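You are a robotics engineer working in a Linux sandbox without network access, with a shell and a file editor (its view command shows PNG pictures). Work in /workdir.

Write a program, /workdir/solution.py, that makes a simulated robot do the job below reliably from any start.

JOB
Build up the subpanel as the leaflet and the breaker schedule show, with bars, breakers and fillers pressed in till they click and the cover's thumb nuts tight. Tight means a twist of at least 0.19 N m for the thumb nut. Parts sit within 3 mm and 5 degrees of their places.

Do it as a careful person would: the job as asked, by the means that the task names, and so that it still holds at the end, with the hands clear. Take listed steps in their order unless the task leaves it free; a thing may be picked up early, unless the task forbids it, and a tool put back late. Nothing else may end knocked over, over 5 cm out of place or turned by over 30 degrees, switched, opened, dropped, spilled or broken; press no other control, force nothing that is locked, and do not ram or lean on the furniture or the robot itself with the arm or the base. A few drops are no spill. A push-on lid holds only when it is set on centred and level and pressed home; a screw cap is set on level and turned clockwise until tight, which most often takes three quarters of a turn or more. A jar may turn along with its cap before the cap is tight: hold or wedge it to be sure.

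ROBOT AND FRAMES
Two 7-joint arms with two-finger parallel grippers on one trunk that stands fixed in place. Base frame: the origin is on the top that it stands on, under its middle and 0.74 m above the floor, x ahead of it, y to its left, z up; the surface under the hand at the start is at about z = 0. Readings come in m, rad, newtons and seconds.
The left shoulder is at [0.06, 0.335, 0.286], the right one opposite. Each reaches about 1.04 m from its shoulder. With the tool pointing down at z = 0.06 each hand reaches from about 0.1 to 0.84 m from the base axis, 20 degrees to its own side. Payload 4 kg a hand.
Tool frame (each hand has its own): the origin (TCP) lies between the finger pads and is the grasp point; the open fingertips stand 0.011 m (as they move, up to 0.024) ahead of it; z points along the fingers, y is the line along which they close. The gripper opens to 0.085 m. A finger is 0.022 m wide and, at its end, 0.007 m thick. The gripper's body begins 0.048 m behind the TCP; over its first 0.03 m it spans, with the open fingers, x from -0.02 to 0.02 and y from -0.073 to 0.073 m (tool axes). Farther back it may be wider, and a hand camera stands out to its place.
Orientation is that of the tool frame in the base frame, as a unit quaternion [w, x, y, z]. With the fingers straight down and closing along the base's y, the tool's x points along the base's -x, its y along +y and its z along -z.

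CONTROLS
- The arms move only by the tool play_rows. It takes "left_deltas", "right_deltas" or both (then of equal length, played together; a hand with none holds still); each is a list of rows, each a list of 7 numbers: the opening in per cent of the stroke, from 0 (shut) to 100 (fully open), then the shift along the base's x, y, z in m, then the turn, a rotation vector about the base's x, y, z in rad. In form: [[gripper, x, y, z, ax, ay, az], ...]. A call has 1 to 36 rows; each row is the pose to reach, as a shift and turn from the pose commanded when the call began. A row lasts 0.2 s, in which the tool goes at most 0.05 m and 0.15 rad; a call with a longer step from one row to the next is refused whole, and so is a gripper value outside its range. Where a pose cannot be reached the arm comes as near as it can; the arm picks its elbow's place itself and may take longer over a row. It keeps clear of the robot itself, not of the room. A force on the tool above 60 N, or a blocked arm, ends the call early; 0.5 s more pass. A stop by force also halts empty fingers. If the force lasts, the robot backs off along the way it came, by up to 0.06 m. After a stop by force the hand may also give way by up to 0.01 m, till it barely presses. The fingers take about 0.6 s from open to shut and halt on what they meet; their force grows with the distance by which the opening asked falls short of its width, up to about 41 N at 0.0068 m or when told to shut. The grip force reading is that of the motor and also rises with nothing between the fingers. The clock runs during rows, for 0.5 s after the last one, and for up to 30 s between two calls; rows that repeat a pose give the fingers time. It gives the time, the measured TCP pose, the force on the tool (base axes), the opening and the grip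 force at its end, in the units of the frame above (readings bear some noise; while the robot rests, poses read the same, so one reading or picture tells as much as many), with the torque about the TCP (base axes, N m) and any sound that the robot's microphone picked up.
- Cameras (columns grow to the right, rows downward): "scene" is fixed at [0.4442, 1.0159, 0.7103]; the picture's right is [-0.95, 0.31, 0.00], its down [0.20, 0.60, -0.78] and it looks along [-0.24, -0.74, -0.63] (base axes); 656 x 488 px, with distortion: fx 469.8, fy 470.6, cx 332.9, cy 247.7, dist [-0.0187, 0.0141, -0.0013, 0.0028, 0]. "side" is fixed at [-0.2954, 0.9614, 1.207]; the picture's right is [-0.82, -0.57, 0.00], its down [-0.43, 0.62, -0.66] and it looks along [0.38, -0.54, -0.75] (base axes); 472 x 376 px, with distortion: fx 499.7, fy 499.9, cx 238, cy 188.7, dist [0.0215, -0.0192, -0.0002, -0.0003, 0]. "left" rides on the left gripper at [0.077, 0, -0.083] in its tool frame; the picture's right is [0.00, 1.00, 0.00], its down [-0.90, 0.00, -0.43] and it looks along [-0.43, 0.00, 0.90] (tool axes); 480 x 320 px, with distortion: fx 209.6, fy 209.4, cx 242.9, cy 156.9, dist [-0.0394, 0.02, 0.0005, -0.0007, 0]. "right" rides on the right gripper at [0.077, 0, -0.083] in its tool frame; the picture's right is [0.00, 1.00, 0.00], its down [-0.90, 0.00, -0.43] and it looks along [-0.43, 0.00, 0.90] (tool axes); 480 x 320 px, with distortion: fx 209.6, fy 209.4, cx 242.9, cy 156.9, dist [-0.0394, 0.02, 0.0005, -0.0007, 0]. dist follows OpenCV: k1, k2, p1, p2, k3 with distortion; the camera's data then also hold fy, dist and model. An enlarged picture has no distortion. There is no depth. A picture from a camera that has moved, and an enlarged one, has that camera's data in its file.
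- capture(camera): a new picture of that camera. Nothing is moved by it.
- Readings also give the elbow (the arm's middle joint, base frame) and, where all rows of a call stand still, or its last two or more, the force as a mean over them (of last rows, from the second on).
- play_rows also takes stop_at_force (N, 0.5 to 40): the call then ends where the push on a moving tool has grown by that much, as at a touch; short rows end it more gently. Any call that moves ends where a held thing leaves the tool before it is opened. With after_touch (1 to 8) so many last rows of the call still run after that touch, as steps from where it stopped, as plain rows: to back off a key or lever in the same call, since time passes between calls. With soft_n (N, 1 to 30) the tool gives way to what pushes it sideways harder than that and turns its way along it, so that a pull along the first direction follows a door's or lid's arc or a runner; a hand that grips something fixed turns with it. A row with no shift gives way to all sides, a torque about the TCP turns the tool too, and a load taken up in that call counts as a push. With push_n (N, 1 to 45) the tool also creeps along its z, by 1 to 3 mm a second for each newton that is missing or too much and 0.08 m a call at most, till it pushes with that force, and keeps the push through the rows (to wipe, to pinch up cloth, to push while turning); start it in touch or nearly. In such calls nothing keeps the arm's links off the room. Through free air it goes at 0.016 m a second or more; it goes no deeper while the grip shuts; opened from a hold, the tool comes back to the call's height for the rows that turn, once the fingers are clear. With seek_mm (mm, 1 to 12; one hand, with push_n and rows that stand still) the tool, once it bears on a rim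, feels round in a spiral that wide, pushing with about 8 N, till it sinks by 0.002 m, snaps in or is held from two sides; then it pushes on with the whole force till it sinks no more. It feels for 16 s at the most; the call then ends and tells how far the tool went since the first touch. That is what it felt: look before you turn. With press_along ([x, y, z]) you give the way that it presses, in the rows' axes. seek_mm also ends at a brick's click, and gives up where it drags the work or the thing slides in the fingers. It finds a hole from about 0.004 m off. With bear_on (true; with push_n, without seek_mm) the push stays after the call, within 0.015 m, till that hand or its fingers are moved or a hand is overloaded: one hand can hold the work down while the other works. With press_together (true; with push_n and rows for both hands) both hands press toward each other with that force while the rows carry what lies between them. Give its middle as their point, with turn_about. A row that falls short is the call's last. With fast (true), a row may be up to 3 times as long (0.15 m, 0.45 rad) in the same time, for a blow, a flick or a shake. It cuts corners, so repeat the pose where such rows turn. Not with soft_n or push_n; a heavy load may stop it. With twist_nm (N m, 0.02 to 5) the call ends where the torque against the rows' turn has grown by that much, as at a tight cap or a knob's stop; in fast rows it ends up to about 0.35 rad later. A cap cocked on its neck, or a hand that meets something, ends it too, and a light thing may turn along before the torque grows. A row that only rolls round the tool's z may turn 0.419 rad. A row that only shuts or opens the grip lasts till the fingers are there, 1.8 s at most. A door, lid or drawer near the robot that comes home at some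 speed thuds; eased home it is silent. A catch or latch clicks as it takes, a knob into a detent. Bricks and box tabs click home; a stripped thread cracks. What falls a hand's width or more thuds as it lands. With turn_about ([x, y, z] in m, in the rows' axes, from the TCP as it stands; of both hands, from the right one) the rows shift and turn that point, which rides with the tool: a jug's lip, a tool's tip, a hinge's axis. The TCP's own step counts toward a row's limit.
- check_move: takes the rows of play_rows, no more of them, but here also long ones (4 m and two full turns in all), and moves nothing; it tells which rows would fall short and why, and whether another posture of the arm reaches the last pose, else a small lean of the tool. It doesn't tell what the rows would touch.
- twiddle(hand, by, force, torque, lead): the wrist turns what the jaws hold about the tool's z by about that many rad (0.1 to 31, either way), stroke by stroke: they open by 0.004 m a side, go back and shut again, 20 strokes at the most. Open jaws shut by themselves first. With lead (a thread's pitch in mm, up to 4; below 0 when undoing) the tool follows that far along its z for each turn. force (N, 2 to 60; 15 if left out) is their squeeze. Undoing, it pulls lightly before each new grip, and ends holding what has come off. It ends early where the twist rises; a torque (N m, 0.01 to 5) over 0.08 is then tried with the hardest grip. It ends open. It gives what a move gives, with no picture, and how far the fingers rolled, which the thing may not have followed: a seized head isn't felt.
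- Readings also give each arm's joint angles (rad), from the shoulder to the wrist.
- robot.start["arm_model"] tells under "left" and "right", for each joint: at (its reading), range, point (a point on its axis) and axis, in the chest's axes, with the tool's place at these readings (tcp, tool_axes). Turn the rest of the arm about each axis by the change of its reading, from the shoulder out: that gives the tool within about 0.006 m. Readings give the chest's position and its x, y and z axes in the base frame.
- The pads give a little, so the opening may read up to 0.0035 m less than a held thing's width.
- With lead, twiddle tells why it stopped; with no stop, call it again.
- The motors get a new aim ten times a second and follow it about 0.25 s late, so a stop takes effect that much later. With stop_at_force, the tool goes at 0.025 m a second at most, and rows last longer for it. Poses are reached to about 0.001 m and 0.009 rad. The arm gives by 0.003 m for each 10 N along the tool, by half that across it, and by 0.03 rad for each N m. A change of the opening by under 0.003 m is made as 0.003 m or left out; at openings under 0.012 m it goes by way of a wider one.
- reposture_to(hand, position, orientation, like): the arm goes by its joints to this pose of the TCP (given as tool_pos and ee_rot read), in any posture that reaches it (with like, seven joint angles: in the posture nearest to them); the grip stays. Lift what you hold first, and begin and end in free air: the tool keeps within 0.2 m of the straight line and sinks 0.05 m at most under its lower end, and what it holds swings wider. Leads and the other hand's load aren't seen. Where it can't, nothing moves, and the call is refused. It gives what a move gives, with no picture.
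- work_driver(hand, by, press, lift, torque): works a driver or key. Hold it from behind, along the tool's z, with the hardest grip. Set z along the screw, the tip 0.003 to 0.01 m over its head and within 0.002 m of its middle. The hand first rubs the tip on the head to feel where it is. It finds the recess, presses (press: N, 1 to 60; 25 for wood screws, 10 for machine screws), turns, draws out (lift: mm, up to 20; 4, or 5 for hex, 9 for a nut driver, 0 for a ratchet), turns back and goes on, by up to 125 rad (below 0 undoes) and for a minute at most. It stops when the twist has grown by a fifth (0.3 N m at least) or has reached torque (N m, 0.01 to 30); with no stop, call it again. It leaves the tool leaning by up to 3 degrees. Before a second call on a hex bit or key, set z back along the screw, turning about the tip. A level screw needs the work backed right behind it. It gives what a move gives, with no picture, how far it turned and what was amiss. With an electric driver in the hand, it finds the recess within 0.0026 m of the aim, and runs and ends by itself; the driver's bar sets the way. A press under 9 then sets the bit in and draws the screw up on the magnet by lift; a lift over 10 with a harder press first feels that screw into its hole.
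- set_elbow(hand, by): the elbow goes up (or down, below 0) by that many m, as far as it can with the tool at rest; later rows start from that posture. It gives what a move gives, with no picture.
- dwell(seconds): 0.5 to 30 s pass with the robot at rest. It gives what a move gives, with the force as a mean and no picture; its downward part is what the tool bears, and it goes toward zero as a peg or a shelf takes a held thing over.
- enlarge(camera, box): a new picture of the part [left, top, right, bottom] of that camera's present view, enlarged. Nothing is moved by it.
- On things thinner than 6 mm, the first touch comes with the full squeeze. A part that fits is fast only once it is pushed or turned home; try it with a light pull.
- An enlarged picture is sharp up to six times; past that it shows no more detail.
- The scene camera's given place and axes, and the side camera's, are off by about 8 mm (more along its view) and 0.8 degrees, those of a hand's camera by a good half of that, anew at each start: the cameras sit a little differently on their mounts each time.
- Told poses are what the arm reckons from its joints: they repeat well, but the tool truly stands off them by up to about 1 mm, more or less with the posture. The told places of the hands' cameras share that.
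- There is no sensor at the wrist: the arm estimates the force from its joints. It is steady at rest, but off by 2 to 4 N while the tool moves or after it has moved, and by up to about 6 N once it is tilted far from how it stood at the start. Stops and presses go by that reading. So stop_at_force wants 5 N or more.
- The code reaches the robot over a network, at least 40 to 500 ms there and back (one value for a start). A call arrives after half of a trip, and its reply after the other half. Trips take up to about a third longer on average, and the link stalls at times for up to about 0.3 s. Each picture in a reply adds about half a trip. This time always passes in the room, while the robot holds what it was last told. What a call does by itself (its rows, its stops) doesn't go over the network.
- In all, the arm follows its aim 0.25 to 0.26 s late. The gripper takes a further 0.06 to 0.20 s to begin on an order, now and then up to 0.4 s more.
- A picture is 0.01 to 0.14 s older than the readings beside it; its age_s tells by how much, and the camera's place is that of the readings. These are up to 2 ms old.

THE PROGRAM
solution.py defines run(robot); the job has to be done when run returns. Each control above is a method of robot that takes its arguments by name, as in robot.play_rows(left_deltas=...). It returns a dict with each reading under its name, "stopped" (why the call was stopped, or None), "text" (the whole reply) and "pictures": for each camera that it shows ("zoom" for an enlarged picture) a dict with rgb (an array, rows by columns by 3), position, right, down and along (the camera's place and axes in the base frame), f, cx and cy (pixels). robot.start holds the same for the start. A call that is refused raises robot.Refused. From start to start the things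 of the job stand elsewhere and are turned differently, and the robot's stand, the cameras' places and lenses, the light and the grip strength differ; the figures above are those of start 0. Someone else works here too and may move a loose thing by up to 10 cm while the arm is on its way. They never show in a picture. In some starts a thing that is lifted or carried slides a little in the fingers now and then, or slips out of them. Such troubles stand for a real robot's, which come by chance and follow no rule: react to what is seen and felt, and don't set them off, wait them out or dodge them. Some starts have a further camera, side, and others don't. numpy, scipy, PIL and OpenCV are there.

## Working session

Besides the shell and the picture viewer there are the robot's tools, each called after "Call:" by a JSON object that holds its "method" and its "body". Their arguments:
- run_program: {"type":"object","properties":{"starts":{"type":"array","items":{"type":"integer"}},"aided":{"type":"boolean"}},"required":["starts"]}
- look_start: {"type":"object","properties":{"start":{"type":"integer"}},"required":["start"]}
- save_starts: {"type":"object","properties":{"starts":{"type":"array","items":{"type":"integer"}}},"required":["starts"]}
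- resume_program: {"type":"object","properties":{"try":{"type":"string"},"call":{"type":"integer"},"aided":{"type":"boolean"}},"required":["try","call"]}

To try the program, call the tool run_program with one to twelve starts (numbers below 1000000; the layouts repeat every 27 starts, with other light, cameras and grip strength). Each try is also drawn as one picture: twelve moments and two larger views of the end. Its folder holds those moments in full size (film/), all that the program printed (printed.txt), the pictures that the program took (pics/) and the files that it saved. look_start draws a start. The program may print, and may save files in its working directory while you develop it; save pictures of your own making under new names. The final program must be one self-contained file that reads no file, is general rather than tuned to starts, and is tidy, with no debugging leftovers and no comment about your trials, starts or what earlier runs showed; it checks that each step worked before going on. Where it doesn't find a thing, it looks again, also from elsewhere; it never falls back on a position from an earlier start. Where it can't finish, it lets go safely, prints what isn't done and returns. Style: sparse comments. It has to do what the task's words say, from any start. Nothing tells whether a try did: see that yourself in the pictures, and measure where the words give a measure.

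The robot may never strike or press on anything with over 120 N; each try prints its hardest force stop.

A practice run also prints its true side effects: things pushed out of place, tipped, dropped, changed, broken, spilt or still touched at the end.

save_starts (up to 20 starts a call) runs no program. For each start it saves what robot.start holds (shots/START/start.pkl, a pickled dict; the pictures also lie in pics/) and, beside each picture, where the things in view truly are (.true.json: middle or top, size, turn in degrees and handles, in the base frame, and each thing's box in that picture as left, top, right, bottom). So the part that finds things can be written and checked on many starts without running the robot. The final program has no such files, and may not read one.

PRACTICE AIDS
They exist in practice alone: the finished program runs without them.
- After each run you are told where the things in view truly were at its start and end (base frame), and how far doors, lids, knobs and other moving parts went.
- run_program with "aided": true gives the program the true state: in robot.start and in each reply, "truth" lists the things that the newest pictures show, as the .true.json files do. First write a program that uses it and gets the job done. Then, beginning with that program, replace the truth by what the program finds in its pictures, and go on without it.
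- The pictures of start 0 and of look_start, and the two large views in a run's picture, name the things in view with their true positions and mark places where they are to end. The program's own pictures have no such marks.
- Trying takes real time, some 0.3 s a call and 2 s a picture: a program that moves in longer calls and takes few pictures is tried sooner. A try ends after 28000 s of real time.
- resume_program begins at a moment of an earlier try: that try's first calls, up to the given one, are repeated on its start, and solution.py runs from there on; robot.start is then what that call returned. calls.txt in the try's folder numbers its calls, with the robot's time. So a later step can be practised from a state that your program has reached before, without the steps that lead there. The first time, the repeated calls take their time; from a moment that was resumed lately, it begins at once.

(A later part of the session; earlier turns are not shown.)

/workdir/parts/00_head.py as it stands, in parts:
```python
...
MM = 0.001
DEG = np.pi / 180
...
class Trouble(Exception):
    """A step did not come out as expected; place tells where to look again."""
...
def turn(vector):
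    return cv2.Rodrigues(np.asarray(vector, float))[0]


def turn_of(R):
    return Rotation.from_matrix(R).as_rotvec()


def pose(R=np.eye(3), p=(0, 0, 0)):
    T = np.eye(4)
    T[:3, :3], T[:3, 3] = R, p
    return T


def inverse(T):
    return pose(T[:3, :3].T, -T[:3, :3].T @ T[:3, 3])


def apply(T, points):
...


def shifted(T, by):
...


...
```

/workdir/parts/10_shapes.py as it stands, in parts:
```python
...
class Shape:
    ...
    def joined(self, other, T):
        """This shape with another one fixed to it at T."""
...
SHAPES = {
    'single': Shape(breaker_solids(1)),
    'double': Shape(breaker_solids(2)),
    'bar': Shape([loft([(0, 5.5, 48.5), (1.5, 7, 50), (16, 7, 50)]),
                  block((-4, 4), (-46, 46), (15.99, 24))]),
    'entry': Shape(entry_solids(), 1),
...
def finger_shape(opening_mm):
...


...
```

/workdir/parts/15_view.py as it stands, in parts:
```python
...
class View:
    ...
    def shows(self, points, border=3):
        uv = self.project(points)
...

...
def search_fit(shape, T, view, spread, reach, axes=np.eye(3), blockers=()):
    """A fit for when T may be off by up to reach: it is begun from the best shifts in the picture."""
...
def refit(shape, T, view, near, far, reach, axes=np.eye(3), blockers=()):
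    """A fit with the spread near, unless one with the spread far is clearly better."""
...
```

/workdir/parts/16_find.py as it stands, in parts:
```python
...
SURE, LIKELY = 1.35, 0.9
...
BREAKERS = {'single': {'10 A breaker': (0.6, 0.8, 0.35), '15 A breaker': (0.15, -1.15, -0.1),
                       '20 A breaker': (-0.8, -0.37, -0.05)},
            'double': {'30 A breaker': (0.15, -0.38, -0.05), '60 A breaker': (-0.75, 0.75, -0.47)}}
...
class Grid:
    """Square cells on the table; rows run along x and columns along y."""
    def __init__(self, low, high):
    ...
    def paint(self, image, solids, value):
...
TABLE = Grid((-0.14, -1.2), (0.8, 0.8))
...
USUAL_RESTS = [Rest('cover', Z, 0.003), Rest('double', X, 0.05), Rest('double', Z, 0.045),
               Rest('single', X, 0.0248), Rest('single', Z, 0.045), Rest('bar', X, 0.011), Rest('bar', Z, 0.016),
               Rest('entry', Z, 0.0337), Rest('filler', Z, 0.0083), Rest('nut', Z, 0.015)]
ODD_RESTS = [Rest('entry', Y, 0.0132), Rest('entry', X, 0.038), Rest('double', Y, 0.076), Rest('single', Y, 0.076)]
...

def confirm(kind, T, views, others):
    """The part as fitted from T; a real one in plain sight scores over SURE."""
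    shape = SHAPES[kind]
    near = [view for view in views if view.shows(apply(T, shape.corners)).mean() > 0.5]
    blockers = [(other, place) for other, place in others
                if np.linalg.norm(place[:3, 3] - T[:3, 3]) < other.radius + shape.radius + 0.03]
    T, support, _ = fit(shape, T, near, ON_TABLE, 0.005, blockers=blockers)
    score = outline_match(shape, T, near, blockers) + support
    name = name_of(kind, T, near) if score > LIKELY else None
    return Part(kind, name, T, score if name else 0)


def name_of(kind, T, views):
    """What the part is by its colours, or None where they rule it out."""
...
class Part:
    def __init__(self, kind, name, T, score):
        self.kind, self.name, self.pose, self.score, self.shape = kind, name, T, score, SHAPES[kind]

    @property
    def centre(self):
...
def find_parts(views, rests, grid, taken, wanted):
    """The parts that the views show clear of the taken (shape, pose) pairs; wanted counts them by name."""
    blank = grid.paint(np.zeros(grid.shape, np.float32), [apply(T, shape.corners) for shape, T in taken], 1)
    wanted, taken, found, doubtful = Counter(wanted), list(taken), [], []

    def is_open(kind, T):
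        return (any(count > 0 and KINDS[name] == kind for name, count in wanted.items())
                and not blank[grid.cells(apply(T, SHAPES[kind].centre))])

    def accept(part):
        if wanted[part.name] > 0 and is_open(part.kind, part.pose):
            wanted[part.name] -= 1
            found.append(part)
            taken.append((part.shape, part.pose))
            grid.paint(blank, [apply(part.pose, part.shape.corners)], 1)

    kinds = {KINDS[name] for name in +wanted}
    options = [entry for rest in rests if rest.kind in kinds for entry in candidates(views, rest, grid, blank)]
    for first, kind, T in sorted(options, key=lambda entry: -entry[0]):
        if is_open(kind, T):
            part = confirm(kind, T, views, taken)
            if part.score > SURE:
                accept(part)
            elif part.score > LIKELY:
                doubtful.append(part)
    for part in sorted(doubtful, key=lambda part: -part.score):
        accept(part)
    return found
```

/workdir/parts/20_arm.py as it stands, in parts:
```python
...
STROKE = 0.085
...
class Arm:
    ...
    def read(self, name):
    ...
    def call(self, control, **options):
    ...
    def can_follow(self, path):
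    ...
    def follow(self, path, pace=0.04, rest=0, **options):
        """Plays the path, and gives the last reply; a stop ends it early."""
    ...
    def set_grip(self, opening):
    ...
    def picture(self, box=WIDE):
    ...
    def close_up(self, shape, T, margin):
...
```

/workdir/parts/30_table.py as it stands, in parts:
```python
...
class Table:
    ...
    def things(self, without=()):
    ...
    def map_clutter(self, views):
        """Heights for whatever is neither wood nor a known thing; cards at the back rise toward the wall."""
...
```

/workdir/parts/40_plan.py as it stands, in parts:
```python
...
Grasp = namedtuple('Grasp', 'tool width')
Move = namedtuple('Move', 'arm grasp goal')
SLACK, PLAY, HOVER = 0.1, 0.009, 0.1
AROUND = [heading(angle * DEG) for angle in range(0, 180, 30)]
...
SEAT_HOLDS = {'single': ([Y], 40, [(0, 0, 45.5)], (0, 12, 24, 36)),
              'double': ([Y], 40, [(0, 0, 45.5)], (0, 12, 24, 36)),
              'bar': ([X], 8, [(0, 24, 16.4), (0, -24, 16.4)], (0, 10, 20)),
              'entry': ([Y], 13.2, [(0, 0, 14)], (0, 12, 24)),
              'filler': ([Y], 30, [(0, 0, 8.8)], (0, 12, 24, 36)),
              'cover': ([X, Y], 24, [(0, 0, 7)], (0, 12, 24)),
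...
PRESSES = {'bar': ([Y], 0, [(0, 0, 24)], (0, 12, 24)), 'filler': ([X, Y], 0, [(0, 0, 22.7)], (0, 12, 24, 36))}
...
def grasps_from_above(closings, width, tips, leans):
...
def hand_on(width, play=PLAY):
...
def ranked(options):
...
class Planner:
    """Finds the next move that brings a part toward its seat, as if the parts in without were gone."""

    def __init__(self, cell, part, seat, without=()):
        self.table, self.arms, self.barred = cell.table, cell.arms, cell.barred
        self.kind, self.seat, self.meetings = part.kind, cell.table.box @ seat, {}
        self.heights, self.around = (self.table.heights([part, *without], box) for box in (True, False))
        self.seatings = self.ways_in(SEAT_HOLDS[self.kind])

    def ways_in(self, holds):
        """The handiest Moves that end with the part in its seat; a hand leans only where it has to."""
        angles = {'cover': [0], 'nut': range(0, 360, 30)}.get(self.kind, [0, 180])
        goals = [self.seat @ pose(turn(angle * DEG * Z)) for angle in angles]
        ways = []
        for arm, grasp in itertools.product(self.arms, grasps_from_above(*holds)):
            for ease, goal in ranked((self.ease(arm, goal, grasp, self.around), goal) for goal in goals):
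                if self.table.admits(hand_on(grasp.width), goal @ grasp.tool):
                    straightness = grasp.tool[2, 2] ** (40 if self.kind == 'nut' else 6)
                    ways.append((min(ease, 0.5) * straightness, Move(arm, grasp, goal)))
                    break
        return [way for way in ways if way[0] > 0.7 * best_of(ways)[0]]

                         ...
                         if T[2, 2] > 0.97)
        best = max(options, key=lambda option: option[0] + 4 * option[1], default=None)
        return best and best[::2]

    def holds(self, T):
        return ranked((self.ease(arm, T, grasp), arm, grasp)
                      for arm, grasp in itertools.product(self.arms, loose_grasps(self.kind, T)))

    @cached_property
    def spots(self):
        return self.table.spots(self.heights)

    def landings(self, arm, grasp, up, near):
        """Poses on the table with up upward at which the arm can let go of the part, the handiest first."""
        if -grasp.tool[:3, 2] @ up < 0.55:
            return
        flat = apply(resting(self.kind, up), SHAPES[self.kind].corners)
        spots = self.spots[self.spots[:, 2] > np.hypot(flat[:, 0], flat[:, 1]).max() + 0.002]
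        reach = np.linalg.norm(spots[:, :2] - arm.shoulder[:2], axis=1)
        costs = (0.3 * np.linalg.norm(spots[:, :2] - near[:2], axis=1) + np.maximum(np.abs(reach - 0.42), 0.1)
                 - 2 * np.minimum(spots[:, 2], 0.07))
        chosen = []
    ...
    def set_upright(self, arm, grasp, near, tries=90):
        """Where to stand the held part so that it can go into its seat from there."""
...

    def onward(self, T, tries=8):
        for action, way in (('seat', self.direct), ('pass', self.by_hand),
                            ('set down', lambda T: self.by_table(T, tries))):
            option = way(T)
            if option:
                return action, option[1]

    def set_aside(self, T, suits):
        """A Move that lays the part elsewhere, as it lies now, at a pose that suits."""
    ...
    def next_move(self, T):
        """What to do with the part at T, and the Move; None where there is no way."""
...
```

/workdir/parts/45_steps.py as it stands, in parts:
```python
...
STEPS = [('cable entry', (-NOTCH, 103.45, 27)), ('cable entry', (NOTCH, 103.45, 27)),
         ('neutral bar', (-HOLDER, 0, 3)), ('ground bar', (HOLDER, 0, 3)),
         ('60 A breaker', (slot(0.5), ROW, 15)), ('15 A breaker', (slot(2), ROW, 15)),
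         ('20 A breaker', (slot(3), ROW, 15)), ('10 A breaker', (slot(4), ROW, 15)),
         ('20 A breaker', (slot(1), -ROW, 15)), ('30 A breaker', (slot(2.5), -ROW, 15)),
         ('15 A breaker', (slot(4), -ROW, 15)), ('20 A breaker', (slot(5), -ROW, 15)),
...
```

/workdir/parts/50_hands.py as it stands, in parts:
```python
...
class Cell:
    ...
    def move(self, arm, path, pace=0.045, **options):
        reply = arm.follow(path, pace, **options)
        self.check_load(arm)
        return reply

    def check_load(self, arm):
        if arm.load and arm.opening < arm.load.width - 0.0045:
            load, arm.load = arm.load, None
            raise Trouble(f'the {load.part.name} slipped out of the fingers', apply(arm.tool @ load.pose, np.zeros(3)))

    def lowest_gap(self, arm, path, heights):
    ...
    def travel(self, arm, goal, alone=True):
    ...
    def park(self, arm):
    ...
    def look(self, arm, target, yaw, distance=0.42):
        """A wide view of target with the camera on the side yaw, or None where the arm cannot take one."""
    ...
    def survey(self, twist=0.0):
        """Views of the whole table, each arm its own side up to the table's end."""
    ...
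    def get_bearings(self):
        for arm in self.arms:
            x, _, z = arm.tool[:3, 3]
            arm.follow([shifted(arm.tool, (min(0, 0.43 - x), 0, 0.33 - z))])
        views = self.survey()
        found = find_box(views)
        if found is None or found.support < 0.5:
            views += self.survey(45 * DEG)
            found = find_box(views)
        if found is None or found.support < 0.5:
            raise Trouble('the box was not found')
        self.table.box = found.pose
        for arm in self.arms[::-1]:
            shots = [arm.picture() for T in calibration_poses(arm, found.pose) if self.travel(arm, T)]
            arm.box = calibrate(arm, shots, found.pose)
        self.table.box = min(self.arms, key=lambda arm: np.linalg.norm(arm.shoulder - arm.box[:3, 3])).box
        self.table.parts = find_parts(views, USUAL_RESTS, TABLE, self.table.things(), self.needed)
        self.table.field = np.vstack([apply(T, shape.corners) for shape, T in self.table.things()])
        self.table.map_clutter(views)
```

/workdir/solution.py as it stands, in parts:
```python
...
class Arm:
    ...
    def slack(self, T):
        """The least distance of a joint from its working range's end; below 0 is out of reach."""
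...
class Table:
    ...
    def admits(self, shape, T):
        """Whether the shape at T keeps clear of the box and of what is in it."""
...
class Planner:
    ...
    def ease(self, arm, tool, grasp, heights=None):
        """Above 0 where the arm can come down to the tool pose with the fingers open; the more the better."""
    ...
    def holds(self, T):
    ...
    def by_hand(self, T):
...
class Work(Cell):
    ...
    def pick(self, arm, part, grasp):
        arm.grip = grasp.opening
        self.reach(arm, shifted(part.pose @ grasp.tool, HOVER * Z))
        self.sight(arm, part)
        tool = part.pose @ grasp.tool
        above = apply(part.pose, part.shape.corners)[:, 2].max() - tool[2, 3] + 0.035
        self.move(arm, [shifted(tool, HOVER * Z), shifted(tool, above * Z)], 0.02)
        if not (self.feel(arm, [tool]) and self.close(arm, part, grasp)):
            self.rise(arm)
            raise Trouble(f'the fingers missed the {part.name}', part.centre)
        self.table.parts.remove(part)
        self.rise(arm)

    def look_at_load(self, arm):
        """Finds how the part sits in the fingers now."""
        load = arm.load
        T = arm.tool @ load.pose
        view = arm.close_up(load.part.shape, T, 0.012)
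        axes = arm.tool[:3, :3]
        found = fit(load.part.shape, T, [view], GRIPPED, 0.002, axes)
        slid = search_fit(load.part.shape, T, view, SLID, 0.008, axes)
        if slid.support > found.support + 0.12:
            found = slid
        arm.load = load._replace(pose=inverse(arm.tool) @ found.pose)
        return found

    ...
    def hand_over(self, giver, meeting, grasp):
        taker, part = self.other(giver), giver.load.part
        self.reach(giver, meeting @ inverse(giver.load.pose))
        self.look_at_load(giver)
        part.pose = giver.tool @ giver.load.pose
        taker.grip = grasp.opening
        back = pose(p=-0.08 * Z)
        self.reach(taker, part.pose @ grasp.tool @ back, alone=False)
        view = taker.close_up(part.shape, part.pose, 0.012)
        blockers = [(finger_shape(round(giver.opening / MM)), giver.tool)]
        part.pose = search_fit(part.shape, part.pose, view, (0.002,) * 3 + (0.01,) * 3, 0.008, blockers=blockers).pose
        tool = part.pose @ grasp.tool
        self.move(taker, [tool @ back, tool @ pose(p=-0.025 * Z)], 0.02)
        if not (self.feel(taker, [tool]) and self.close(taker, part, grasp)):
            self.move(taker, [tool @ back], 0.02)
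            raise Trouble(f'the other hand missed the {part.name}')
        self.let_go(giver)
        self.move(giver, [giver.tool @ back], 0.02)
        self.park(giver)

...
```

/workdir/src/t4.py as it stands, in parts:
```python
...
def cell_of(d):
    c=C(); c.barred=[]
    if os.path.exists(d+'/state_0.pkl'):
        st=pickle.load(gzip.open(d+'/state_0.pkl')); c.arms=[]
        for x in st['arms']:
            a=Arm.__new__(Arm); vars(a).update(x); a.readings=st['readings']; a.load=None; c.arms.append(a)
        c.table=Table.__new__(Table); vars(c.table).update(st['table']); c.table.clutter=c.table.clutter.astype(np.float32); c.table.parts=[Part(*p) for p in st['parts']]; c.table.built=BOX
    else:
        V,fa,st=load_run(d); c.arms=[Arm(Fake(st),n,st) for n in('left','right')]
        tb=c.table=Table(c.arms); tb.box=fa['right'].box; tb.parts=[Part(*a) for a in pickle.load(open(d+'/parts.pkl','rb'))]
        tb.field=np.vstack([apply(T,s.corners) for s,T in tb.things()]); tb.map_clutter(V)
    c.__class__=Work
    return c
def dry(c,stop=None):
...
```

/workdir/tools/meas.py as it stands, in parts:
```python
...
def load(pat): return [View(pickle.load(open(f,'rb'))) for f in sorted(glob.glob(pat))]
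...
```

View /workdir/start0/pics/000_scene.png

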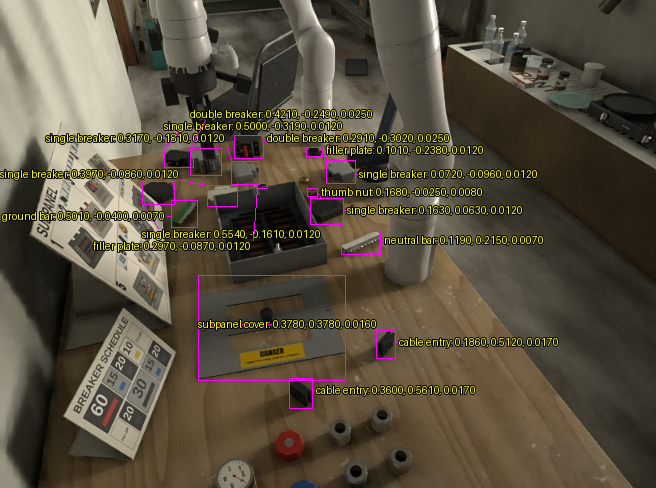

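```bash
cd /workdir && grep -h -i "twid" runs/01[3-7]*/trace.txt | cut -c1-420; python3 - <<'E'
import pickle
L=pickle.load(open('/workdir/runs/017_start0/log.pkl','rb'))
for n,k,r in L:
    if n=='twiddle':
        print(k,{a:b for a,b in r.items() if not a.startswith(('left_','right_','chest')) and a not in('truth','text','pictures')}); t=r['text']
print(t[:1500])
E
time python3 src/t7.py runs/011_start{0,3} runs/012_start{1,4,5,7,8,9,10,13}
```

```text
556 1314s twid l seat<install p[320.3 241.2  95. ] F[-1.  2.  1.] w38.1 {'fingers rolled': 17.977, 'strokes': 6}
572 1407s twid l seat<install p[319.8  -1.6  96.8] F[-2.  1.  1.] w38.1 {'fingers rolled': 14.137, 'strokes': 6}
runs/011_start0 17 maxerr 1.6 [] []
runs/011_start3 17 maxerr 1.8 [] [('thumb nut', np.float64(1.32)), ('15 A breaker', np.float64(1.28)), ('60 A breaker', np.float64(1.24)), ('20 A breaker', np.float64(1.18)), ('thumb nut', np.float64(1.07))]
runs/012_start1 17 maxerr 3.3 [] [('15 A breaker', np.float64(1.33)), ('ground bar', np.float64(1.18)), ('60 A breaker', np.float64(1.13))]
runs/012_start4 17 maxerr 2.5 [] []
runs/012_start5 17 maxerr 2.0 [] []
runs/012_start7 17 maxerr 1.9 [] [('ground bar', np.float64(1.26))]
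runs/012_start8 17 maxerr 2.4 [] [('cable entry', np.float64(1.32))]
runs/012_start9 17 maxerr 2.3 [] [('30 A breaker', np.float64(1.33)), ('20 A breaker', np.float64(1.3)), ('20 A breaker', np.float64(1.24)), ('ground bar', np.float64(1.1))]
runs/012_start10 17 maxerr 1.6 [] []
runs/012_start13 17 maxerr 1.5 [] []Traceback (most recent call last):
  File "<stdin>", line 2, in <module>
FileNotFoundError: [Errno 2] No such file or directory: '/workdir/runs/017_start0/log.pkl'

real	2m3.966s
user	2m17.078s
sys	0m5.605s
```

```bash
cd /workdir && ls runs/017_start0 runs/016_start0; tail -30 runs/017_start0/printed.txt | cut -c1-400; cat src/e7.py; cat runs/018_start10/printed.txt | tail -20 | cut -c1-300
```

```text
runs/016_start0:
calls.txt
film
film.png
printed.txt
solution.py

runs/017_start0:
calls.txt
film
film.png
printed.txt
solution.py
0.36 ['time_s: 1470.5', 'fingers rolled: 0.035', 'strokes: 2', 'stopped: the twist at the wrist rose to the torque asked for'] [(-90.0, [0.321, 0.12, 0.077]), (152.0, [0.32, 0.241, 0.071])]
0.42 ['time_s: 1482.3', 'fingers rolled: 0.017', 'strokes: 2', 'stopped: the twist at the wrist rose to the torque asked for'] [(-90.0, [0.321, 0.12, 0.077]), (151.0, [0.32, 0.241, 0.071])]
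0.5 ['time_s: 1509.2', 'fingers rolled: 3.002', 'strokes: 4'] [(-90.0, [0.32, 0.12, 0.077]), (148.0, [0.32, 0.241, 0.071])]
0.6 ['time_s: 1532.7', 'fingers rolled: 1.187', 'strokes: 3', 'stopped: the twist at the wrist rose to the torque asked for'] [(-90.0, [0.32, 0.12, 0.077]), (148.0, [0.32, 0.241, 0.071])]
0.75 ['time_s: 1550.5', 'fingers rolled: 3.002', 'strokes: 3'] [(-90.0, [0.321, 0.12, 0.077]), (146.0, [0.32, 0.241, 0.071])]
1.0 ['time_s: 1585.0', 'fingers rolled: 1.676', 'strokes: 4', 'stopped: it turns too hard, or the strokes slip, at about 0.93 N m'] [(-90.0, [0.32, 0.12, 0.077]), (146.0, [0.32, 0.241, 0.071])]
def run(robot):
    t=_time.time()
    c,robot=load_state(Work,robot,'/workdir/runs/014_start0/state_15.pkl')
    try:
        for k in range(15,17):
            save_state(c,k); robot.note('STEP',k,STEPS[k][0])
            c.install(*STEPS[k]); robot.note('target',c.target[:3,3]*1000)
    finally:
        robot.dump(); print('real',round(_time.time()-t),round(robot.t_robot))
0.095 0.26 [-0.43  0.3   0.    2.4   0.    0.45 -1.48] every row is in reach
0.095 0.22 [-0.43  0.24  0.    2.51  0.    0.39 -1.48] every row is in reach
0.095 0.2 [-0.43  0.21  0.    2.57  0.    0.37 -1.48] every row is in reach
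0.095 0.19 [-0.43  0.19  0.    2.59  0.    0.36 -1.48] right hand would fall short: row 35 (row 35: joint 4 at its end (1 is at the shoulder); short by 0.029 m and 0.0 rad; no clear posture reaches the last pose from here; it does with the tool turned by [0.14, 0.227, 0.0] rad about the base axes)
0.095 0.176 [-0.43  0.17  0.    2.63  0.    0.34 -1.48] right hand would fall short: row 35 (row 35: joint 4 at its end (1 is at the shoulder); short by 0.042 m and 0.0 rad; no clear posture reaches the last pose from here; it does with the tool turned by [0.14, 0.227, 0.0] rad about the base axes)
0.095 0.16 [-0.43  0.14  0.    2.67  0.    0.33 -1.48] right hand would fall short: row 34, 35 (row 34: joint 4 at its end (1 is at the shoulder); short by 0.019 m and 0.0 rad; no clear posture reaches the last pose from here; it does with the tool turned by [0.14, 0.227, 0.0] rad about the base axe
0.045 0.26 [-0.43  0.47  0.    2.45  0.    0.22 -1.48] every row is in reach
0.045 0.22 [-0.43  0.44  0.    2.57  0.    0.13 -1.48] every row is in reach
0.045 0.2 [-0.43  0.43  0.    2.63  0.    0.08 -1.48] right hand would fall short: row 34, 35 (row 34: joint 4 at its end (1 is at the shoulder); short by 0.018 m and 0.0 rad; no clear posture reaches the last pose from here; it does with the tool turned by [0.14, 0.227, 0.0] rad about the base axes
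0.045 0.19 [-0.43  0.43  0.    2.66  0.    0.05 -1.48] right hand would fall short: row 34, 35 (row 34: joint 4 at its end (1 is at the shoulder); short by 0.031 m and 0.0 rad; no clear posture reaches the last pose from here; it does with the tool turned by [0.14, 0.227, 0.0] rad about the base axe
0.045 0.176 [-0.43  0.43  0.    2.71  0.    0.01 -1.48] right hand would fall short: row 33, 34, 35 (row 33: joint 4 at its end (1 is at the shoulder); short by 0.006 m and 0.0 rad; no clear posture reaches the last pose from here; it does with the tool turned by [0.14, 0.227, 0.0] rad about the bas
0.045 0.16 [-0.43  0.43  0.    2.76  3.14  0.05 -1.48] right hand would fall short: row 10, 11, 12 (row 10: joint 4 at its end (1 is at the shoulder); short by 0.023 m and 0.0 rad; no clear posture reaches the last pose from here; it does with the tool turned by [-0.07, 0.244, 0.0] rad about the bas
```

```bash
cd /workdir && cp parts/60_work.py src/old_60_work.txt && python3 - <<'E'
import re
def sub(path,a,b,count=1):
    s=open(path).read(); assert a in s,(path,a); open(path,'w').write(s.replace(a,b,count))
sub('parts/16_find.py','''def confirm(kind, T, views, others):
    """The part as fitted from T; a real one in plain sight scores over SURE."""''','''def confirm(kind, T, views, others, name=None):
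    """The part as fitted from T; a real one in plain sight scores over SURE."""''')
sub('parts/16_find.py','''    name = name_of(kind, T, near) if score > LIKELY else None
''','''    if name is None and score > LIKELY:
        name = name_of(kind, T, near)
''')
sub('parts/16_find.py','''        self.kind, self.name, self.pose, self.score, self.shape = kind, name, T, score, SHAPES[kind]
''','''        self.kind, self.name, self.pose, self.score, self.shape = kind, name, T, score, SHAPES[kind]
        self.doubts = 0
''')
sub('parts/16_find.py','for first, kind, T in sorted','for _, kind, T in sorted')
sub('parts/40_plan.py','''    def __init__(self, cell, part, seat, without=()):''','''    def __init__(self, cell, part, seat=np.eye(4), without=()):''')
sub('parts/40_plan.py','''        self.seatings = self.ways_in(SEAT_HOLDS[self.kind])

''','''
    @cached_property
    def seatings(self):
        return self.ways_in(SEAT_HOLDS[self.kind])

''')
sub('parts/40_plan.py','''    def onward(self, T, tries=8):''','''    def after_pass(self, arm, grasp):
        for _, move in self.seatings:
            if move.arm is arm and np.allclose(move.grasp.tool, grasp.tool):
                return 'seat', move
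        landing = self.set_upright(arm, grasp, self.table.box[:3, 3])
        if landing is None:
            raise Trouble('there is no room to stand the bar')
        return 'set down', Move(arm, grasp, landing[1])

    def onward(self, T, tries=8):''')
sub('parts/50_hands.py','''            load, arm.load = arm.load, None
            raise Trouble(f'the {load.part.name} slipped out of the fingers', apply(arm.tool @ load.pose, np.zeros(3)))
''','''            name, arm.load = arm.load.part.name, None
            raise Trouble(f'the {name} slipped out of the fingers', arm.tool[:3, 3])
''')
sub('parts/50_hands.py','''        reply = arm.follow(path, pace, **options)
        self.check_load(arm)
        return reply
''','''        reply = arm.follow(path, pace, **options)
        self.check_load(arm)
        if reply['stopped'] and not options.keys() & {'stop_at_force', 'push_n', 'twist_nm'}:
            raise Trouble(f'the {arm.name} arm was stopped: {reply["stopped"]}', arm.tool[:3, 3])
        return reply
''')
s=open('parts/50_hands.py').read()
s=s.replace('''        self.table.map_clutter(views)
''','''        self.table.map_clutter(views)

    def missing(self):
        return self.needed - Counter(part.name for part in self.table.parts)

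    def take_stock(self, views, grid):
        """Brings the table up to date where the views show it."""
        table = self.table
        for part in list(table.parts):
            if any(view.shows(apply(part.pose, part.shape.corners), 20).all() for view in views):
                seen = confirm(part.kind, part.pose, views, table.things([part]), part.name)
                if seen.score < min(part.score, SURE) - 0.2:
                    table.parts.remove(part)
        for rests in (USUAL_RESTS, ODD_RESTS):
            table.parts += find_parts(views, rests, grid, table.things(), self.missing())
        table.map_clutter(views)

    def look_around(self, place):
        """Looks at a place from several sides, till no part is missing."""
        place = np.r_[np.clip(place[0], 0.08, 0.5), place[1], 0]
        arm = min(self.arms, key=lambda arm: abs(np.linalg.norm((place - arm.shoulder)[:2]) - 0.35))
        arm.grip, views = STROKE, []
        for yaws in ((-90, 90), (0, 180)):
            views += filter(None, [self.look(arm, place, yaw * DEG) for yaw in yaws])
            if views:
                self.take_stock(views, Grid(place - 0.4, place + 0.4))
                if not self.missing():
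                    break
''')
open('parts/50_hands.py','w').write(s)
E
cat > parts/60_work.py <<'E'
# ---------------------------------------------------------------- handling parts

Load = namedtuple('Load', 'part pose width origin')
GRIPPED = (0.0006, 0.0006, 0.0006, 0.002, 0.005, 0.002)
SLID = (0.004, 0.0006, 0.004, 0.002, 0.06, 0.002)
BACK = pose(p=-0.08 * Z)


class Handler(Cell):
    """Picking parts up, setting them down and passing them on."""

    def reach(self, arm, T, height=HOVER):
        """Goes to that height over T, in a posture from which the arm can come down to it."""
        if not (self.travel(arm, shifted(T, height * Z)) and arm.can_follow([T])):
            self.barred.append((arm, T))
            raise Trouble(f'a pose is out of the {arm.name} arm\'s reach')

    def feel(self, arm, path, pace=0.005):
        """Follows the path slowly; tells whether it got to the end without a touch."""
        return not self.move(arm, path, pace, stop_at_force=10)['stopped']

    def rise(self, arm, by=HOVER):
        self.move(arm, [shifted(arm.tool, by * Z)], 0.025)

    def sight(self, arm, part):
        view = arm.close_up(part.shape, part.pose, 0.015)
        seen = confirm(part.kind, part.pose, [view], self.table.things([part]), part.name)
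        if seen.score < max(LIKELY, SURE - 0.2 * part.doubts):
            part.doubts += 1
            raise Trouble(f'the {part.name} is not seen where it was', part.centre)
        part.pose = seen.pose
        return seen

    def close(self, arm, part, grasp, origin):
        """Shuts the fingers, which centres the part between them; tells whether they hold it."""
        off = inverse(part.pose @ grasp.tool) @ arm.tool
        held = inverse(grasp.tool @ pose(turn(turn_of(off[:3, :3]) * Y), off[:3, 3] * (1, 0, 1)))
        opening = arm.grip
        arm.set_grip(0)
        if -0.0045 < arm.opening - grasp.width < 0.002:
            arm.load = Load(part, held, grasp.width, origin)
        else:
            arm.set_grip(opening)
        return arm.load is not None

    def let_go(self, arm):
        load, arm.load = arm.load, None
        arm.set_grip(load.width + PLAY)

    def pick(self, arm, part, grasp):
        arm.grip = min(STROKE, grasp.width + PLAY)
        self.reach(arm, part.pose @ grasp.tool)
        self.sight(arm, part)
        tool = part.pose @ grasp.tool
        self.move(arm, [shifted(tool, HOVER * Z), shifted(tool, 0.07 * Z)], 0.02)
        if not (self.feel(arm, [tool]) and self.close(arm, part, grasp, part.pose)):
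            self.barred.append((arm, tool))
            self.table.parts.remove(part)
            self.rise(arm)
            raise Trouble(f'the fingers missed the {part.name}', part.centre)
        self.table.parts.remove(part)
        self.rise(arm)

    def look_at_load(self, arm):
        """Finds how the part sits in the fingers now."""
        load = arm.load
        T = arm.tool @ load.pose
        view = arm.close_up(load.part.shape, T, 0.012)
        found = refit(load.part.shape, T, view, GRIPPED, SLID, 0.008, arm.tool[:3, :3])
        arm.load = load._replace(pose=inverse(arm.tool) @ found.pose)
        return found

    def set_down(self, arm, goal):
        part = arm.load.part
        self.reach(arm, goal @ inverse(arm.load.pose))
        self.look_at_load(arm)
        tool = goal @ inverse(arm.load.pose)
        self.move(arm, [shifted(tool, HOVER * Z), shifted(tool, 0.07 * Z)], 0.02)
        if self.feel(arm, [shifted(tool, 0.003 * Z)]):
            self.feel(arm, [shifted(tool, -0.5 * MM * Z)], 0.002)
        if arm.tool[2, 3] > tool[2, 3] + 0.006:
            TABLE.paint(self.table.clutter, [apply(goal, part.shape.corners)], 0.04)
            arm.load = arm.load._replace(origin=None)
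            self.rise(arm)
            raise Trouble(f'something is in the way of the {part.name}', goal[:3, 3])
        self.let_go(arm)
        part.pose, part.doubts = goal, 0
        self.table.parts.append(part)
        self.rise(arm)

    def hand_over(self, giver, meeting, grasp):
        taker, part = self.other(giver), giver.load.part
        self.reach(giver, meeting @ inverse(giver.load.pose), 0)
        self.look_at_load(giver)
        part.pose = giver.tool @ giver.load.pose
        taker.grip = grasp.width + 0.016
        if not self.travel(taker, part.pose @ grasp.tool @ BACK, alone=False):
            raise Trouble('the hands cannot meet')
        view = taker.close_up(part.shape, part.pose, 0.012)
        blockers = [(finger_shape(round(giver.opening / MM)), giver.tool)]
        part.pose = search_fit(part.shape, part.pose, view, (0.002,) * 3 + (0.01,) * 3, 0.008, blockers=blockers).pose
        tool = part.pose @ grasp.tool
        self.move(taker, [tool @ BACK, tool @ pose(p=-0.025 * Z)], 0.02)
        taken = self.feel(taker, [tool]) and self.close(taker, part, grasp, None)
        if taken:
            self.let_go(giver)
        empty = giver if taken else taker
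        self.move(empty, [empty.tool @ BACK], 0.02)
        self.park(empty)
        if not taken:
            raise Trouble(f'the other hand missed the {part.name}')

    def put_down(self, arm):
        """Frees the hand: the part goes back to where it lay, or else to a free place."""
        part, held, width, goal = arm.load
        if goal is None:
            up = max((Z, X, -X), key=lambda up: -held[2, :3] @ up)
            landings = Planner(self, part).landings(arm, Grasp(inverse(held), width), up, arm.tool[:3, 3])
            goal = next(landings, (0, None))[1]
        if goal is None:
            raise Trouble(f'there is no room to put the {part.name} down')
        arm.load = arm.load._replace(origin=None)
        self.set_down(arm, goal)
E
cat > parts/70_build.py <<'E'
# ---------------------------------------------------------------- building up

BOX_SEEN = (0.002, 0.002, 0.001, 0.002, 0.002, 0.005)
BOX_LOST = (0.01, 0.01, 0.002, 0.002, 0.002, 0.05)
TIGHT, THREAD = 0.36, 1.0
# How far above its seat a part that has found its way in may come to rest.
REST_GAPS = {'single': 0.0035, 'double': 0.0035, 'bar': 0.003, 'filler': 0.003, 'entry': 0.003, 'cover': 0.0018,
             'nut': 0.0085}


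class Builder(Handler):
    """Seating the parts, step by step."""

    def look_at_box(self, arm):
        blockers = [(arm.load.part.shape, arm.tool @ arm.load.pose)] if arm.load else []
        view = arm.picture((40, 0, 440, 267))
        found = refit(self.table.built, arm.box, view, BOX_SEEN, BOX_LOST, 0.012, blockers=blockers)
        arm.box = found.pose
        return found

    def clicked(self, arm):
        return 'snap' in arm.heard or 'click' in arm.heard

    def press(self, arm, force, **options):
        self.move(arm, [arm.tool], rest=8, push_n=force, press_along=[0, 0, -1], **options)

    def press_home(self, arm):
        """Presses until the click is heard."""
        for force in (35, 45):
            if not self.clicked(arm):
                self.press(arm, force)
        return self.clicked(arm)

    def lower(self, arm, goal, seek):
        """Lines the held part up over its seat and lowers it; tells whether it went in."""
        kind = arm.load.part.kind
        height = max(HOVER - goal[2, 3], 0.045)
        self.reach(arm, arm.box @ goal @ inverse(arm.load.pose), height)
        self.look_at_load(arm)
        if kind != 'cover':
            self.look_at_box(arm)
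        tool = self.target = arm.box @ goal @ inverse(arm.load.pose)
        aside = arm.box[:3, 0] * MM * (1 if kind in BREAKERS else np.sign(goal[0, 3]) * (kind == 'filler'))
        self.move(arm, [shifted(tool, height * Z + aside)], 0.02, rest=1)
        arm.heard = ''
        if self.feel(arm, [shifted(tool, 0.009 * Z + aside), shifted(tool, 0.007 * Z)]):
            self.feel(arm, [tool], 0.002)
        if seek and arm.tool[2, 3] - tool[2, 3] > REST_GAPS[kind]:
            self.press(arm, 10, seek_mm=4)
        return arm.tool[2, 3] - tool[2, 3] < REST_GAPS[kind]

    def tamp(self, part, seat):
        """Presses on the middle of a part in its seat, with the fingers shut."""
        for _, (arm, grasp, goal) in ranked(Planner(self, part, seat).ways_in(PRESSES[part.kind]))[:2]:
            goal = inverse(self.table.box) @ goal
            arm.grip = 0
            self.reach(arm, arm.box @ goal @ grasp.tool, 0.06)
            self.look_at_box(arm)
            tool = arm.box @ goal @ grasp.tool
            self.move(arm, [shifted(tool, 0.06 * Z), shifted(tool, 0.03 * Z)], 0.02)
            arm.heard = ''
            self.feel(arm, [tool])
            home = self.press_home(arm)
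            self.rise(arm, 0.06)
            if home:
                return True
        return False

    def screw_on(self, arm):
        """Turns the nut that stands on its stud; tells whether it ran down and came tight."""
        arm.load, turned = None, 0
        for _ in range(6):
            reply = arm.call('twiddle', hand=arm.name, by=30, lead=THREAD, torque=TIGHT)
            arm.grip, turned = arm.opening, turned + reply['fingers rolled']
            if 'twist' in str(reply['stopped']):
                return turned > 20
        return False

    def seat(self, arm, goal):
        """Puts the held part into its seat and makes it fast; goal is that pose in the box."""
        part = arm.load.part
        for attempt in range(3):
            if self.lower(arm, goal, seek=attempt > 0):
                if part.kind == 'entry':
                    self.press(arm, 15)
                if part.kind in ('entry', 'cover', 'nut') or self.press_home(arm) or part.kind in PRESSES:
                    break
            if not self.feel(arm, [shifted(arm.tool, 0.03 * Z)]):
                break
        else:
            raise Trouble(f'the {part.name} does not go into its seat')
        if part.kind == 'nut':
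            fast = self.screw_on(arm)
        else:
            fast = part.kind not in PRESSES or self.clicked(arm)
            self.let_go(arm)
        self.rise(arm)
        if not fast and part.kind in PRESSES:
            fast = self.tamp(part, goal)
        self.inspect(arm, part, goal)
        self.table.built = self.table.built.joined(part.shape, goal)
        self.needed[part.name] -= 1
        return fast

    def inspect(self, arm, part, goal):
        T = arm.box @ goal
        view = arm.close_up(part.shape, T, 0.02)
        return refit(part.shape, T, view, (0.001,) * 3 + (0.01,) * 3, (0.005,) * 3 + (0.1,) * 3, 0.008,
                     blockers=[(self.table.built, arm.box)])

    def choose(self, name, seat):
        """The part to move next with its planner, what to do and how; a neighbour in the way goes first."""
        parts = sorted((part for part in self.table.parts if part.name == name),
                       key=lambda part: np.linalg.norm(part.centre - self.table.box[:3, 3]) - (part.pose[2, 2] > 0.97))
        for part in parts:
            planner = Planner(self, part, seat)
            way = planner.next_move(part.pose)
            if way:
                return part, planner, *way
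        for part in parts:
            for other in sorted(self.table.parts, key=lambda other: np.linalg.norm(other.centre - part.centre))[1:5]:
                if Planner(self, part, seat, [other]).next_move(part.pose):
                    planner = Planner(self, other)
                    way = planner.set_aside(other.pose, lambda T: np.linalg.norm(T[:3, 3] - part.centre) > 0.18)
                    if way:
                        return other, planner, *way
        raise Trouble(f'there is no way to take the {name}' if parts else f'no {name} is seen',
                      parts[0].centre if parts else None)

    def bring(self, name, seat):
        """Moves a part of that name until it is in the seat; tells whether it is fast there."""
        for _ in range(6):
            part, planner, action, move = self.choose(name, seat)
            if action == 'seat' and part.kind == 'cover':
                self.reach(move.arm, move.goal @ move.grasp.tool, 0.045)
                self.look_at_box(move.arm)
            self.pick(move.arm, part, move.grasp)
            if action == 'pass':
                _, meeting, grasp = planner.meeting(move.arm, move.grasp)
                self.hand_over(move.arm, meeting, grasp)
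                action, move = planner.after_pass(self.other(move.arm), grasp)
            if action == 'seat':
                return self.seat(move.arm, inverse(self.table.box) @ move.goal)
            self.set_down(move.arm, move.goal)
        raise Trouble(f'the {name} does not get nearer to its seat')

    def free_hands(self):
        for arm, _ in itertools.product(self.arms, range(3)):
            try:
                if arm.load:
                    self.put_down(arm)
            except Trouble as trouble:
                print('Trouble:', trouble)

    def install(self, name, place):
        seat, trouble = pose(p=np.array(place) * MM), None
        for attempt in range(6):
            try:
                if trouble and trouble.place is not None:
                    self.look_around(trouble.place)
                if self.missing()[name]:
                    self.take_stock(self.survey(attempt * 30 * DEG), TABLE)
                return self.bring(name, seat)
            except Trouble as new:
                print(f'Trouble with the {name}:', new)
                trouble = new
                self.free_hands()
        return False


def run(robot):
    builder, open_steps = Builder(robot), list(STEPS)
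    try:
        builder.get_bearings()
        while open_steps and builder.install(*open_steps[0]):
            open_steps.pop(0)
    except (Trouble, robot.Refused) as trouble:
        print('Trouble:', trouble)
    try:
        builder.free_hands()
        for arm in builder.arms:
            builder.park(arm)
    except (Trouble, robot.Refused) as trouble:
        print('Trouble:', trouble)
    print('Not done: ' + ', '.join(name for name, _ in open_steps) if open_steps else 'The subpanel is built up.')
E
sed -i 's/c.__class__=Work/c.__class__=Builder/' src/t4.py
time python3 src/t4.py runs/011_start{0,3} runs/012_start{1,4,5,7,8,9,10,13}
```

```text
0 [32. 12.] 7s ca:Ls12 ca:Ls ne:FAIL gr:FAIL 60:LdLs 15:LdLs 20:LdRdRs 10:LdLs 20:RdLs 30:LdLs 15:LdLs 20:RdRs co:Ls fi:Ls fi:Ls12 th:Ls th:Ls
3 [ 27. -43.] 6s ca:Rs ca:Rs ne:FAIL gr:FAIL 60:RdRs 15:RdRdRs 20:RdRs 10:RdRs 20:LdLdLs12 30:RdRdRs12 15:RdRs12 20:RdRs12 co:Rs12 fi:Rs fi:RdLs12 th:RdLs th:Rs
1 [32. -8.] 7s ca:Rs ca:Rs ne:FAIL gr:FAIL 60:LdLdLs 15:RdRs 20:LdLdRs 10:RdRs 20:RdRs 30:Rs 15:RdRs 20:RdRs co:Ls fi:Rs fi:Rs th:Rs th:Rs
4 [ 32. -53.] 8s ca:LdRs12 ca:LdRs12 ne:FAIL gr:FAIL 60:RdRdRs 15:RdRs 20:RdRdRs 10:RdRdRs 20:RdRs 30:Rs 15:RdRdRs 20:FAIL co:Rs fi:Rs fi:Rs th:Rs th:Rs
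5 [ 32. -38.] 8s ca:LdLdRs12 ca:Rs ne:FAIL gr:FAIL 60:RdRs 15:RdRs 20:RdRdRs 10:RdRs 20:RdRs12 30:RdRdRs12 15:RdRdRs12 20:RdRdRs co:Rs fi:RdRs fi:Rs12 th:RdLs th:Rs
7 [32. 12.] 9s ca:Rs ca:Ls ne:FAIL gr:FAIL 60:RdRs 15:LdLdLs 20:LdLdLs 10:LdLdLs 20:LdLdLs 30:LdLs 15:LdLs 20:LdLdLs co:Ls fi:Ls fi:Rs th:LdLs th:Ls
8 [ 32. -28.] 10s ca:LdLs ca:Rs ne:FAIL gr:FAIL 60:RdRs 15:RdLdLs 20:RdRs 10:RdRs 20:RdRs12 30:RdRdRs12 15:RdRs12 20:RdRs12 co:Ls fi:Rs fi:Rs th:LdLs th:Rs
9 [ 32. -28.] 10s ca:Ls ca:LdRs ne:FAIL gr:FAIL 60:RdLdRs 15:LdLdLs 20:RdRs 10:RdRdRs 20:RdRdRs12 30:RdRdRs12 15:RdRs12 20:RdLdLs12 co:Ls fi:Rs fi:Rs th:Rs th:Rs
10 [ 22. -53.] 5s ca:LdRs ca:Rs ne:FAIL gr:FAIL 60:RdRdRs 15:RdRdRs 20:RdRdRs 10:RdRdRs 20:RdRdRs12 30:RdRs12 15:RdRdRs 20:RdRs co:Rs fi:Rs fi:Rs12 th:Rs18 th:Rs
13 [32. 12.] 8s ca:Ls ca:Ls ne:FAIL gr:FAIL 60:RdRs 15:RdRs 20:LdRdRs 10:LdLs 20:LdLs 30:RdRs 15:RdLs 20:LdLs co:Ls fi:Ls fi:Ls th:Ls th:Rs
real	1m27.433s
user	1m44.144s
sys	0m0.879s
```

```bash
cd /workdir && cat > /tmp/d1.py <<'E'
import sys; sys.argv=sys.argv[:1]
exec(open('/workdir/src/t4.py').read().split("if __name__")[0])
c=cell_of('/workdir/runs/011_start0'); dry(c,2)
part=next(p for p in c.table.parts if p.name=='neutral bar'); seat=pose(p=np.array(STEPS[2][1])*MM)
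P=Planner(c,part,seat); print(len(P.seatings),len(P.holds(part.pose)),P.by_hand(part.pose) is None)
for arm in c.arms:
  for g in grasps_from_above(*SEAT_HOLDS['bar'][:3],[0]):
    for a in (0,180):
        goal=P.seat@pose(turn(a*DEG*Z)); T=goal@g.tool
        print(arm.name,round(arm.slack(T),2),round(P.ease(arm,goal,g,P.around),2),[c.table.admits(hand_on(g.width,p),T) for p in (0.009,0.007,0.005,0.003)])
E
python3 /tmp/d1.py; grep -n "'bar'" runs/016_start0/solution.py
```

```text
0 21 False
left 0.71 0.65 [False, True, True, True]
left 0.21 0.41 [False, True, True, True]
left 0.14 0.34 [False, True, True, True]
left 0.3 0.5 [False, True, True, True]
left 0.3 0.5 [False, True, True, True]
left 0.14 0.34 [False, True, True, True]
left 0.21 0.41 [False, True, True, True]
left 0.71 0.65 [False, True, True, True]
right 0.61 0.65 [False, True, True, True]
right 0.66 0.65 [False, True, True, True]
right 0.61 0.65 [False, True, True, True]
right 0.66 0.65 [False, True, True, True]
right 0.66 0.65 [False, True, True, True]
right 0.61 0.65 [False, True, True, True]
right 0.66 0.65 [False, True, True, True]
right 0.61 0.65 [False, True, True, True]
```

```bash
cd /workdir && python3 - <<'E'
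def sub(path,a,b,count=1):
    s=open(path).read(); assert a in s,(path,a); open(path,'w').write(s.replace(a,b,count))
sub('parts/40_plan.py','SLACK, PLAY, HOVER = 0.1, 0.009, 0.1','SLACK, HOVER = 0.1, 0.1\n# How much wider than a part the fingers stand to take it and to let it go.\nPLAY, RELEASE = 0.009, 0.006')
sub('parts/40_plan.py','self.table.admits(hand_on(grasp.width), goal','self.table.admits(hand_on(grasp.width, RELEASE), goal')
sub('parts/60_work.py','arm.set_grip(load.width + PLAY)','arm.set_grip(load.width + RELEASE)')
E
time python3 src/t4.py runs/011_start{0,3} runs/012_start{1,4,5} & python3 src/t4.py runs/012_start{7,8,9,10,13}; wait
```

```text
0 [32. 12.] 11s ca:Ls12 ca:Ls ne:Rps gr:Rps 60:LdLs 15:LdLs 20:LdRdRs 10:LdLs 20:RdLs 30:LdLs 15:LdLs 20:RdRs co:Ls fi:Ls fi:Ls12 th:Ls th:Ls
3 [ 27. -43.] 9s ca:Rs ca:Rs ne:LpdLs gr:RpdRs 60:RdRs 15:RdRdRs 20:RdRs 10:RdRs 20:LdLdLs12 30:RdRdRs12 15:RdRs12 20:RdRs12 co:Rs12 fi:Rs fi:RdLs12 th:RdLs th:Rs
1 [32. -8.] 9s ca:Rs ca:Rs ne:Lps gr:Lps 60:LdLdLs 15:RdRs 20:LdLdRs 10:RdRs 20:RdRs 30:Rs 15:RdRs 20:RdRs co:Ls fi:Rs fi:Rs th:Rs th:Rs
4 [ 32. -53.] 10s ca:LdRs12 ca:LdRs12 ne:RpdRs gr:RpdRs 60:RdRdRs 15:RdRs 20:RdRdRs 10:RdRdRs 20:RdRs 30:Rs 15:RdRdRs 20:FAIL co:Rs fi:Rs fi:Rs th:Rs th:Rs
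5 [ 32. -38.] 10s ca:LdLdRs12 ca:Rs ne:Lps gr:RpdRs 60:RdRs 15:RdRs 20:RdRdRs 10:RdRs 20:RdRs12 30:RdRdRs12 15:RdRdRs12 20:RdRdRs co:Rs fi:RdRs fi:Rs12 th:RdLs th:Rs
7 [32. 12.] 13s ca:Rs ca:Ls ne:Rps gr:Rps 60:RdRs 15:LdLdLs 20:LdLdLs 10:LdLdLs 20:LdLdLs 30:LdLs 15:LdLs 20:LdLdLs co:Ls fi:Ls fi:Rs th:LdLs th:Ls
8 [ 32. -28.] 13s ca:LdLs ca:Rs ne:Lps gr:RpdRs 60:RdRs 15:RdLdLs 20:RdRs 10:RdRs 20:RdRs12 30:RdRdRs12 15:RdRs12 20:RdRs12 co:Ls fi:Rs fi:Rs th:LdLs th:Rs
9 [ 32. -28.] 14s ca:Ls ca:LdRs ne:Lps gr:RpdRs 60:RdLdRs 15:LdLdLs 20:RdRs 10:RdRdRs 20:RdRdRs12 30:RdRdRs12 15:RdRs12 20:RdLdLs12 co:Ls fi:Rs fi:Rs th:Rs th:Rs
10 [ 22. -53.] 7s ca:LdRs ca:Rs ne:FAIL gr:RpdRs 60:RdRdRs 15:RdRdRs 20:RdRdRs 10:RdRdRs 20:RdRdRs12 30:RdRs12 15:RdRdRs 20:RdRs co:Rs fi:Rs fi:Rs12 th:Rs18 th:Rs
13 [32. 12.] 7s ca:Ls ca:Ls ne:Rps gr:Rps 60:RdRs 15:RdRs 20:LdRdRs 10:LdLs 20:LdLs 30:RdRs 15:RdLs 20:LdLs co:Ls fi:Ls fi:Ls th:Ls th:Rs
real	0m55.414s
user	0m53.447s
sys	0m1.190s
```

```bash
cd /workdir && python3 - <<'E'
import json,glob
f=sorted(glob.glob('/workdir/shots/0/pics/*.true.json'))[-1]
d=json.load(open(f)); print(f,d.keys())
for k,v in d.items():
    if k!='things': print(k,str(v)[:600])
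for t in d['things'][:4]: print(t)
print(set(t['name'] for t in d['things']))
E
ls -la runs/014_start0 | head -20; du -sh runs/014_start0
```

```text
/workdir/shots/0/pics/000_side.true.json dict_keys(['time_s', 'things'])
time_s 0.0
{'name': 'cable entry', 'centre': [0.186, 0.512, 0.017], 'size': [0.038, 0.013, 0.034], 'yaw': 34.0, 'tilt': 0, 'foot_top_z': [0.0, 0.034], 'box': [181, 301, 196, 312]}
{'name': 'cable entry', 'centre': [0.36, 0.561, 0.017], 'size': [0.038, 0.013, 0.034], 'yaw': -59.0, 'tilt': 0, 'foot_top_z': [0.0, 0.034], 'box': [122, 278, 131, 296]}
{'name': 'subpanel cover', 'centre': [0.378, 0.378, 0.016], 'size': [0.265, 0.21, 0.031], 'yaw': 174.0, 'tilt': 0, 'foot_top_z': [0.0, 0.031], 'box': [110, 198, 223, 291]}
{'name': 'double breaker', 'centre': [0.291, -0.302, 0.025], 'size': [0.05, 0.076, 0.071], 'yaw': -112.0, 'tilt': 90, 'foot_top_z': [0.0, 0.05], 'box': [299, 109, 323, 135]}
{'double breaker', 'neutral bar', 'ground bar', 'thumb nut', 'subpanel cover', 'filler plate', 'cable entry', 'single breaker'}
total 4172
drwxr-xr-x  5 agent agent    4096 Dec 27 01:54 .
drwxr-xr-x 37 agent agent    4096 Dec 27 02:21 ..
-rw-r--r--  1 agent agent   11660 Jan  1  1970 calls.txt
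drwxr-xr-x  2 agent agent    4096 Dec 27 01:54 film
-rw-r--r--  1 agent agent 1422749 Jan  1  1970 film.png
-rw-r--r--  1 agent agent    7179 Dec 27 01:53 fits.pkl
-rw-r--r--  1 agent agent 1242596 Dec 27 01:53 log.pkl
drwxr-xr-x  2 agent agent    4096 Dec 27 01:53 pics
-rw-r--r--  1 agent agent      13 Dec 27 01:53 printed.txt
-rw-r--r--  1 agent agent   76761 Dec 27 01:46 solution.py
-rw-r--r--  1 agent agent  139256 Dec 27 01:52 state_10.pkl
-rw-r--r--  1 agent agent  144972 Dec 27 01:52 state_11.pkl
-rw-r--r--  1 agent agent  150512 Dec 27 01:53 state_12.pkl
-rw-r--r--  1 agent agent  165084 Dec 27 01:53 state_13.pkl
-rw-r--r--  1 agent agent  171236 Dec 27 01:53 state_14.pkl
-rw-r--r--  1 agent agent  175593 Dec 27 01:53 state_15.pkl
-rw-r--r--  1 agent agent  113652 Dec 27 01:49 state_6.pkl
-rw-r--r--  1 agent agent  119031 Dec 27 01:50 state_7.pkl
-rw-r--r--  1 agent agent  124284 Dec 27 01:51 state_8.pkl
34M	runs/014_start0
```

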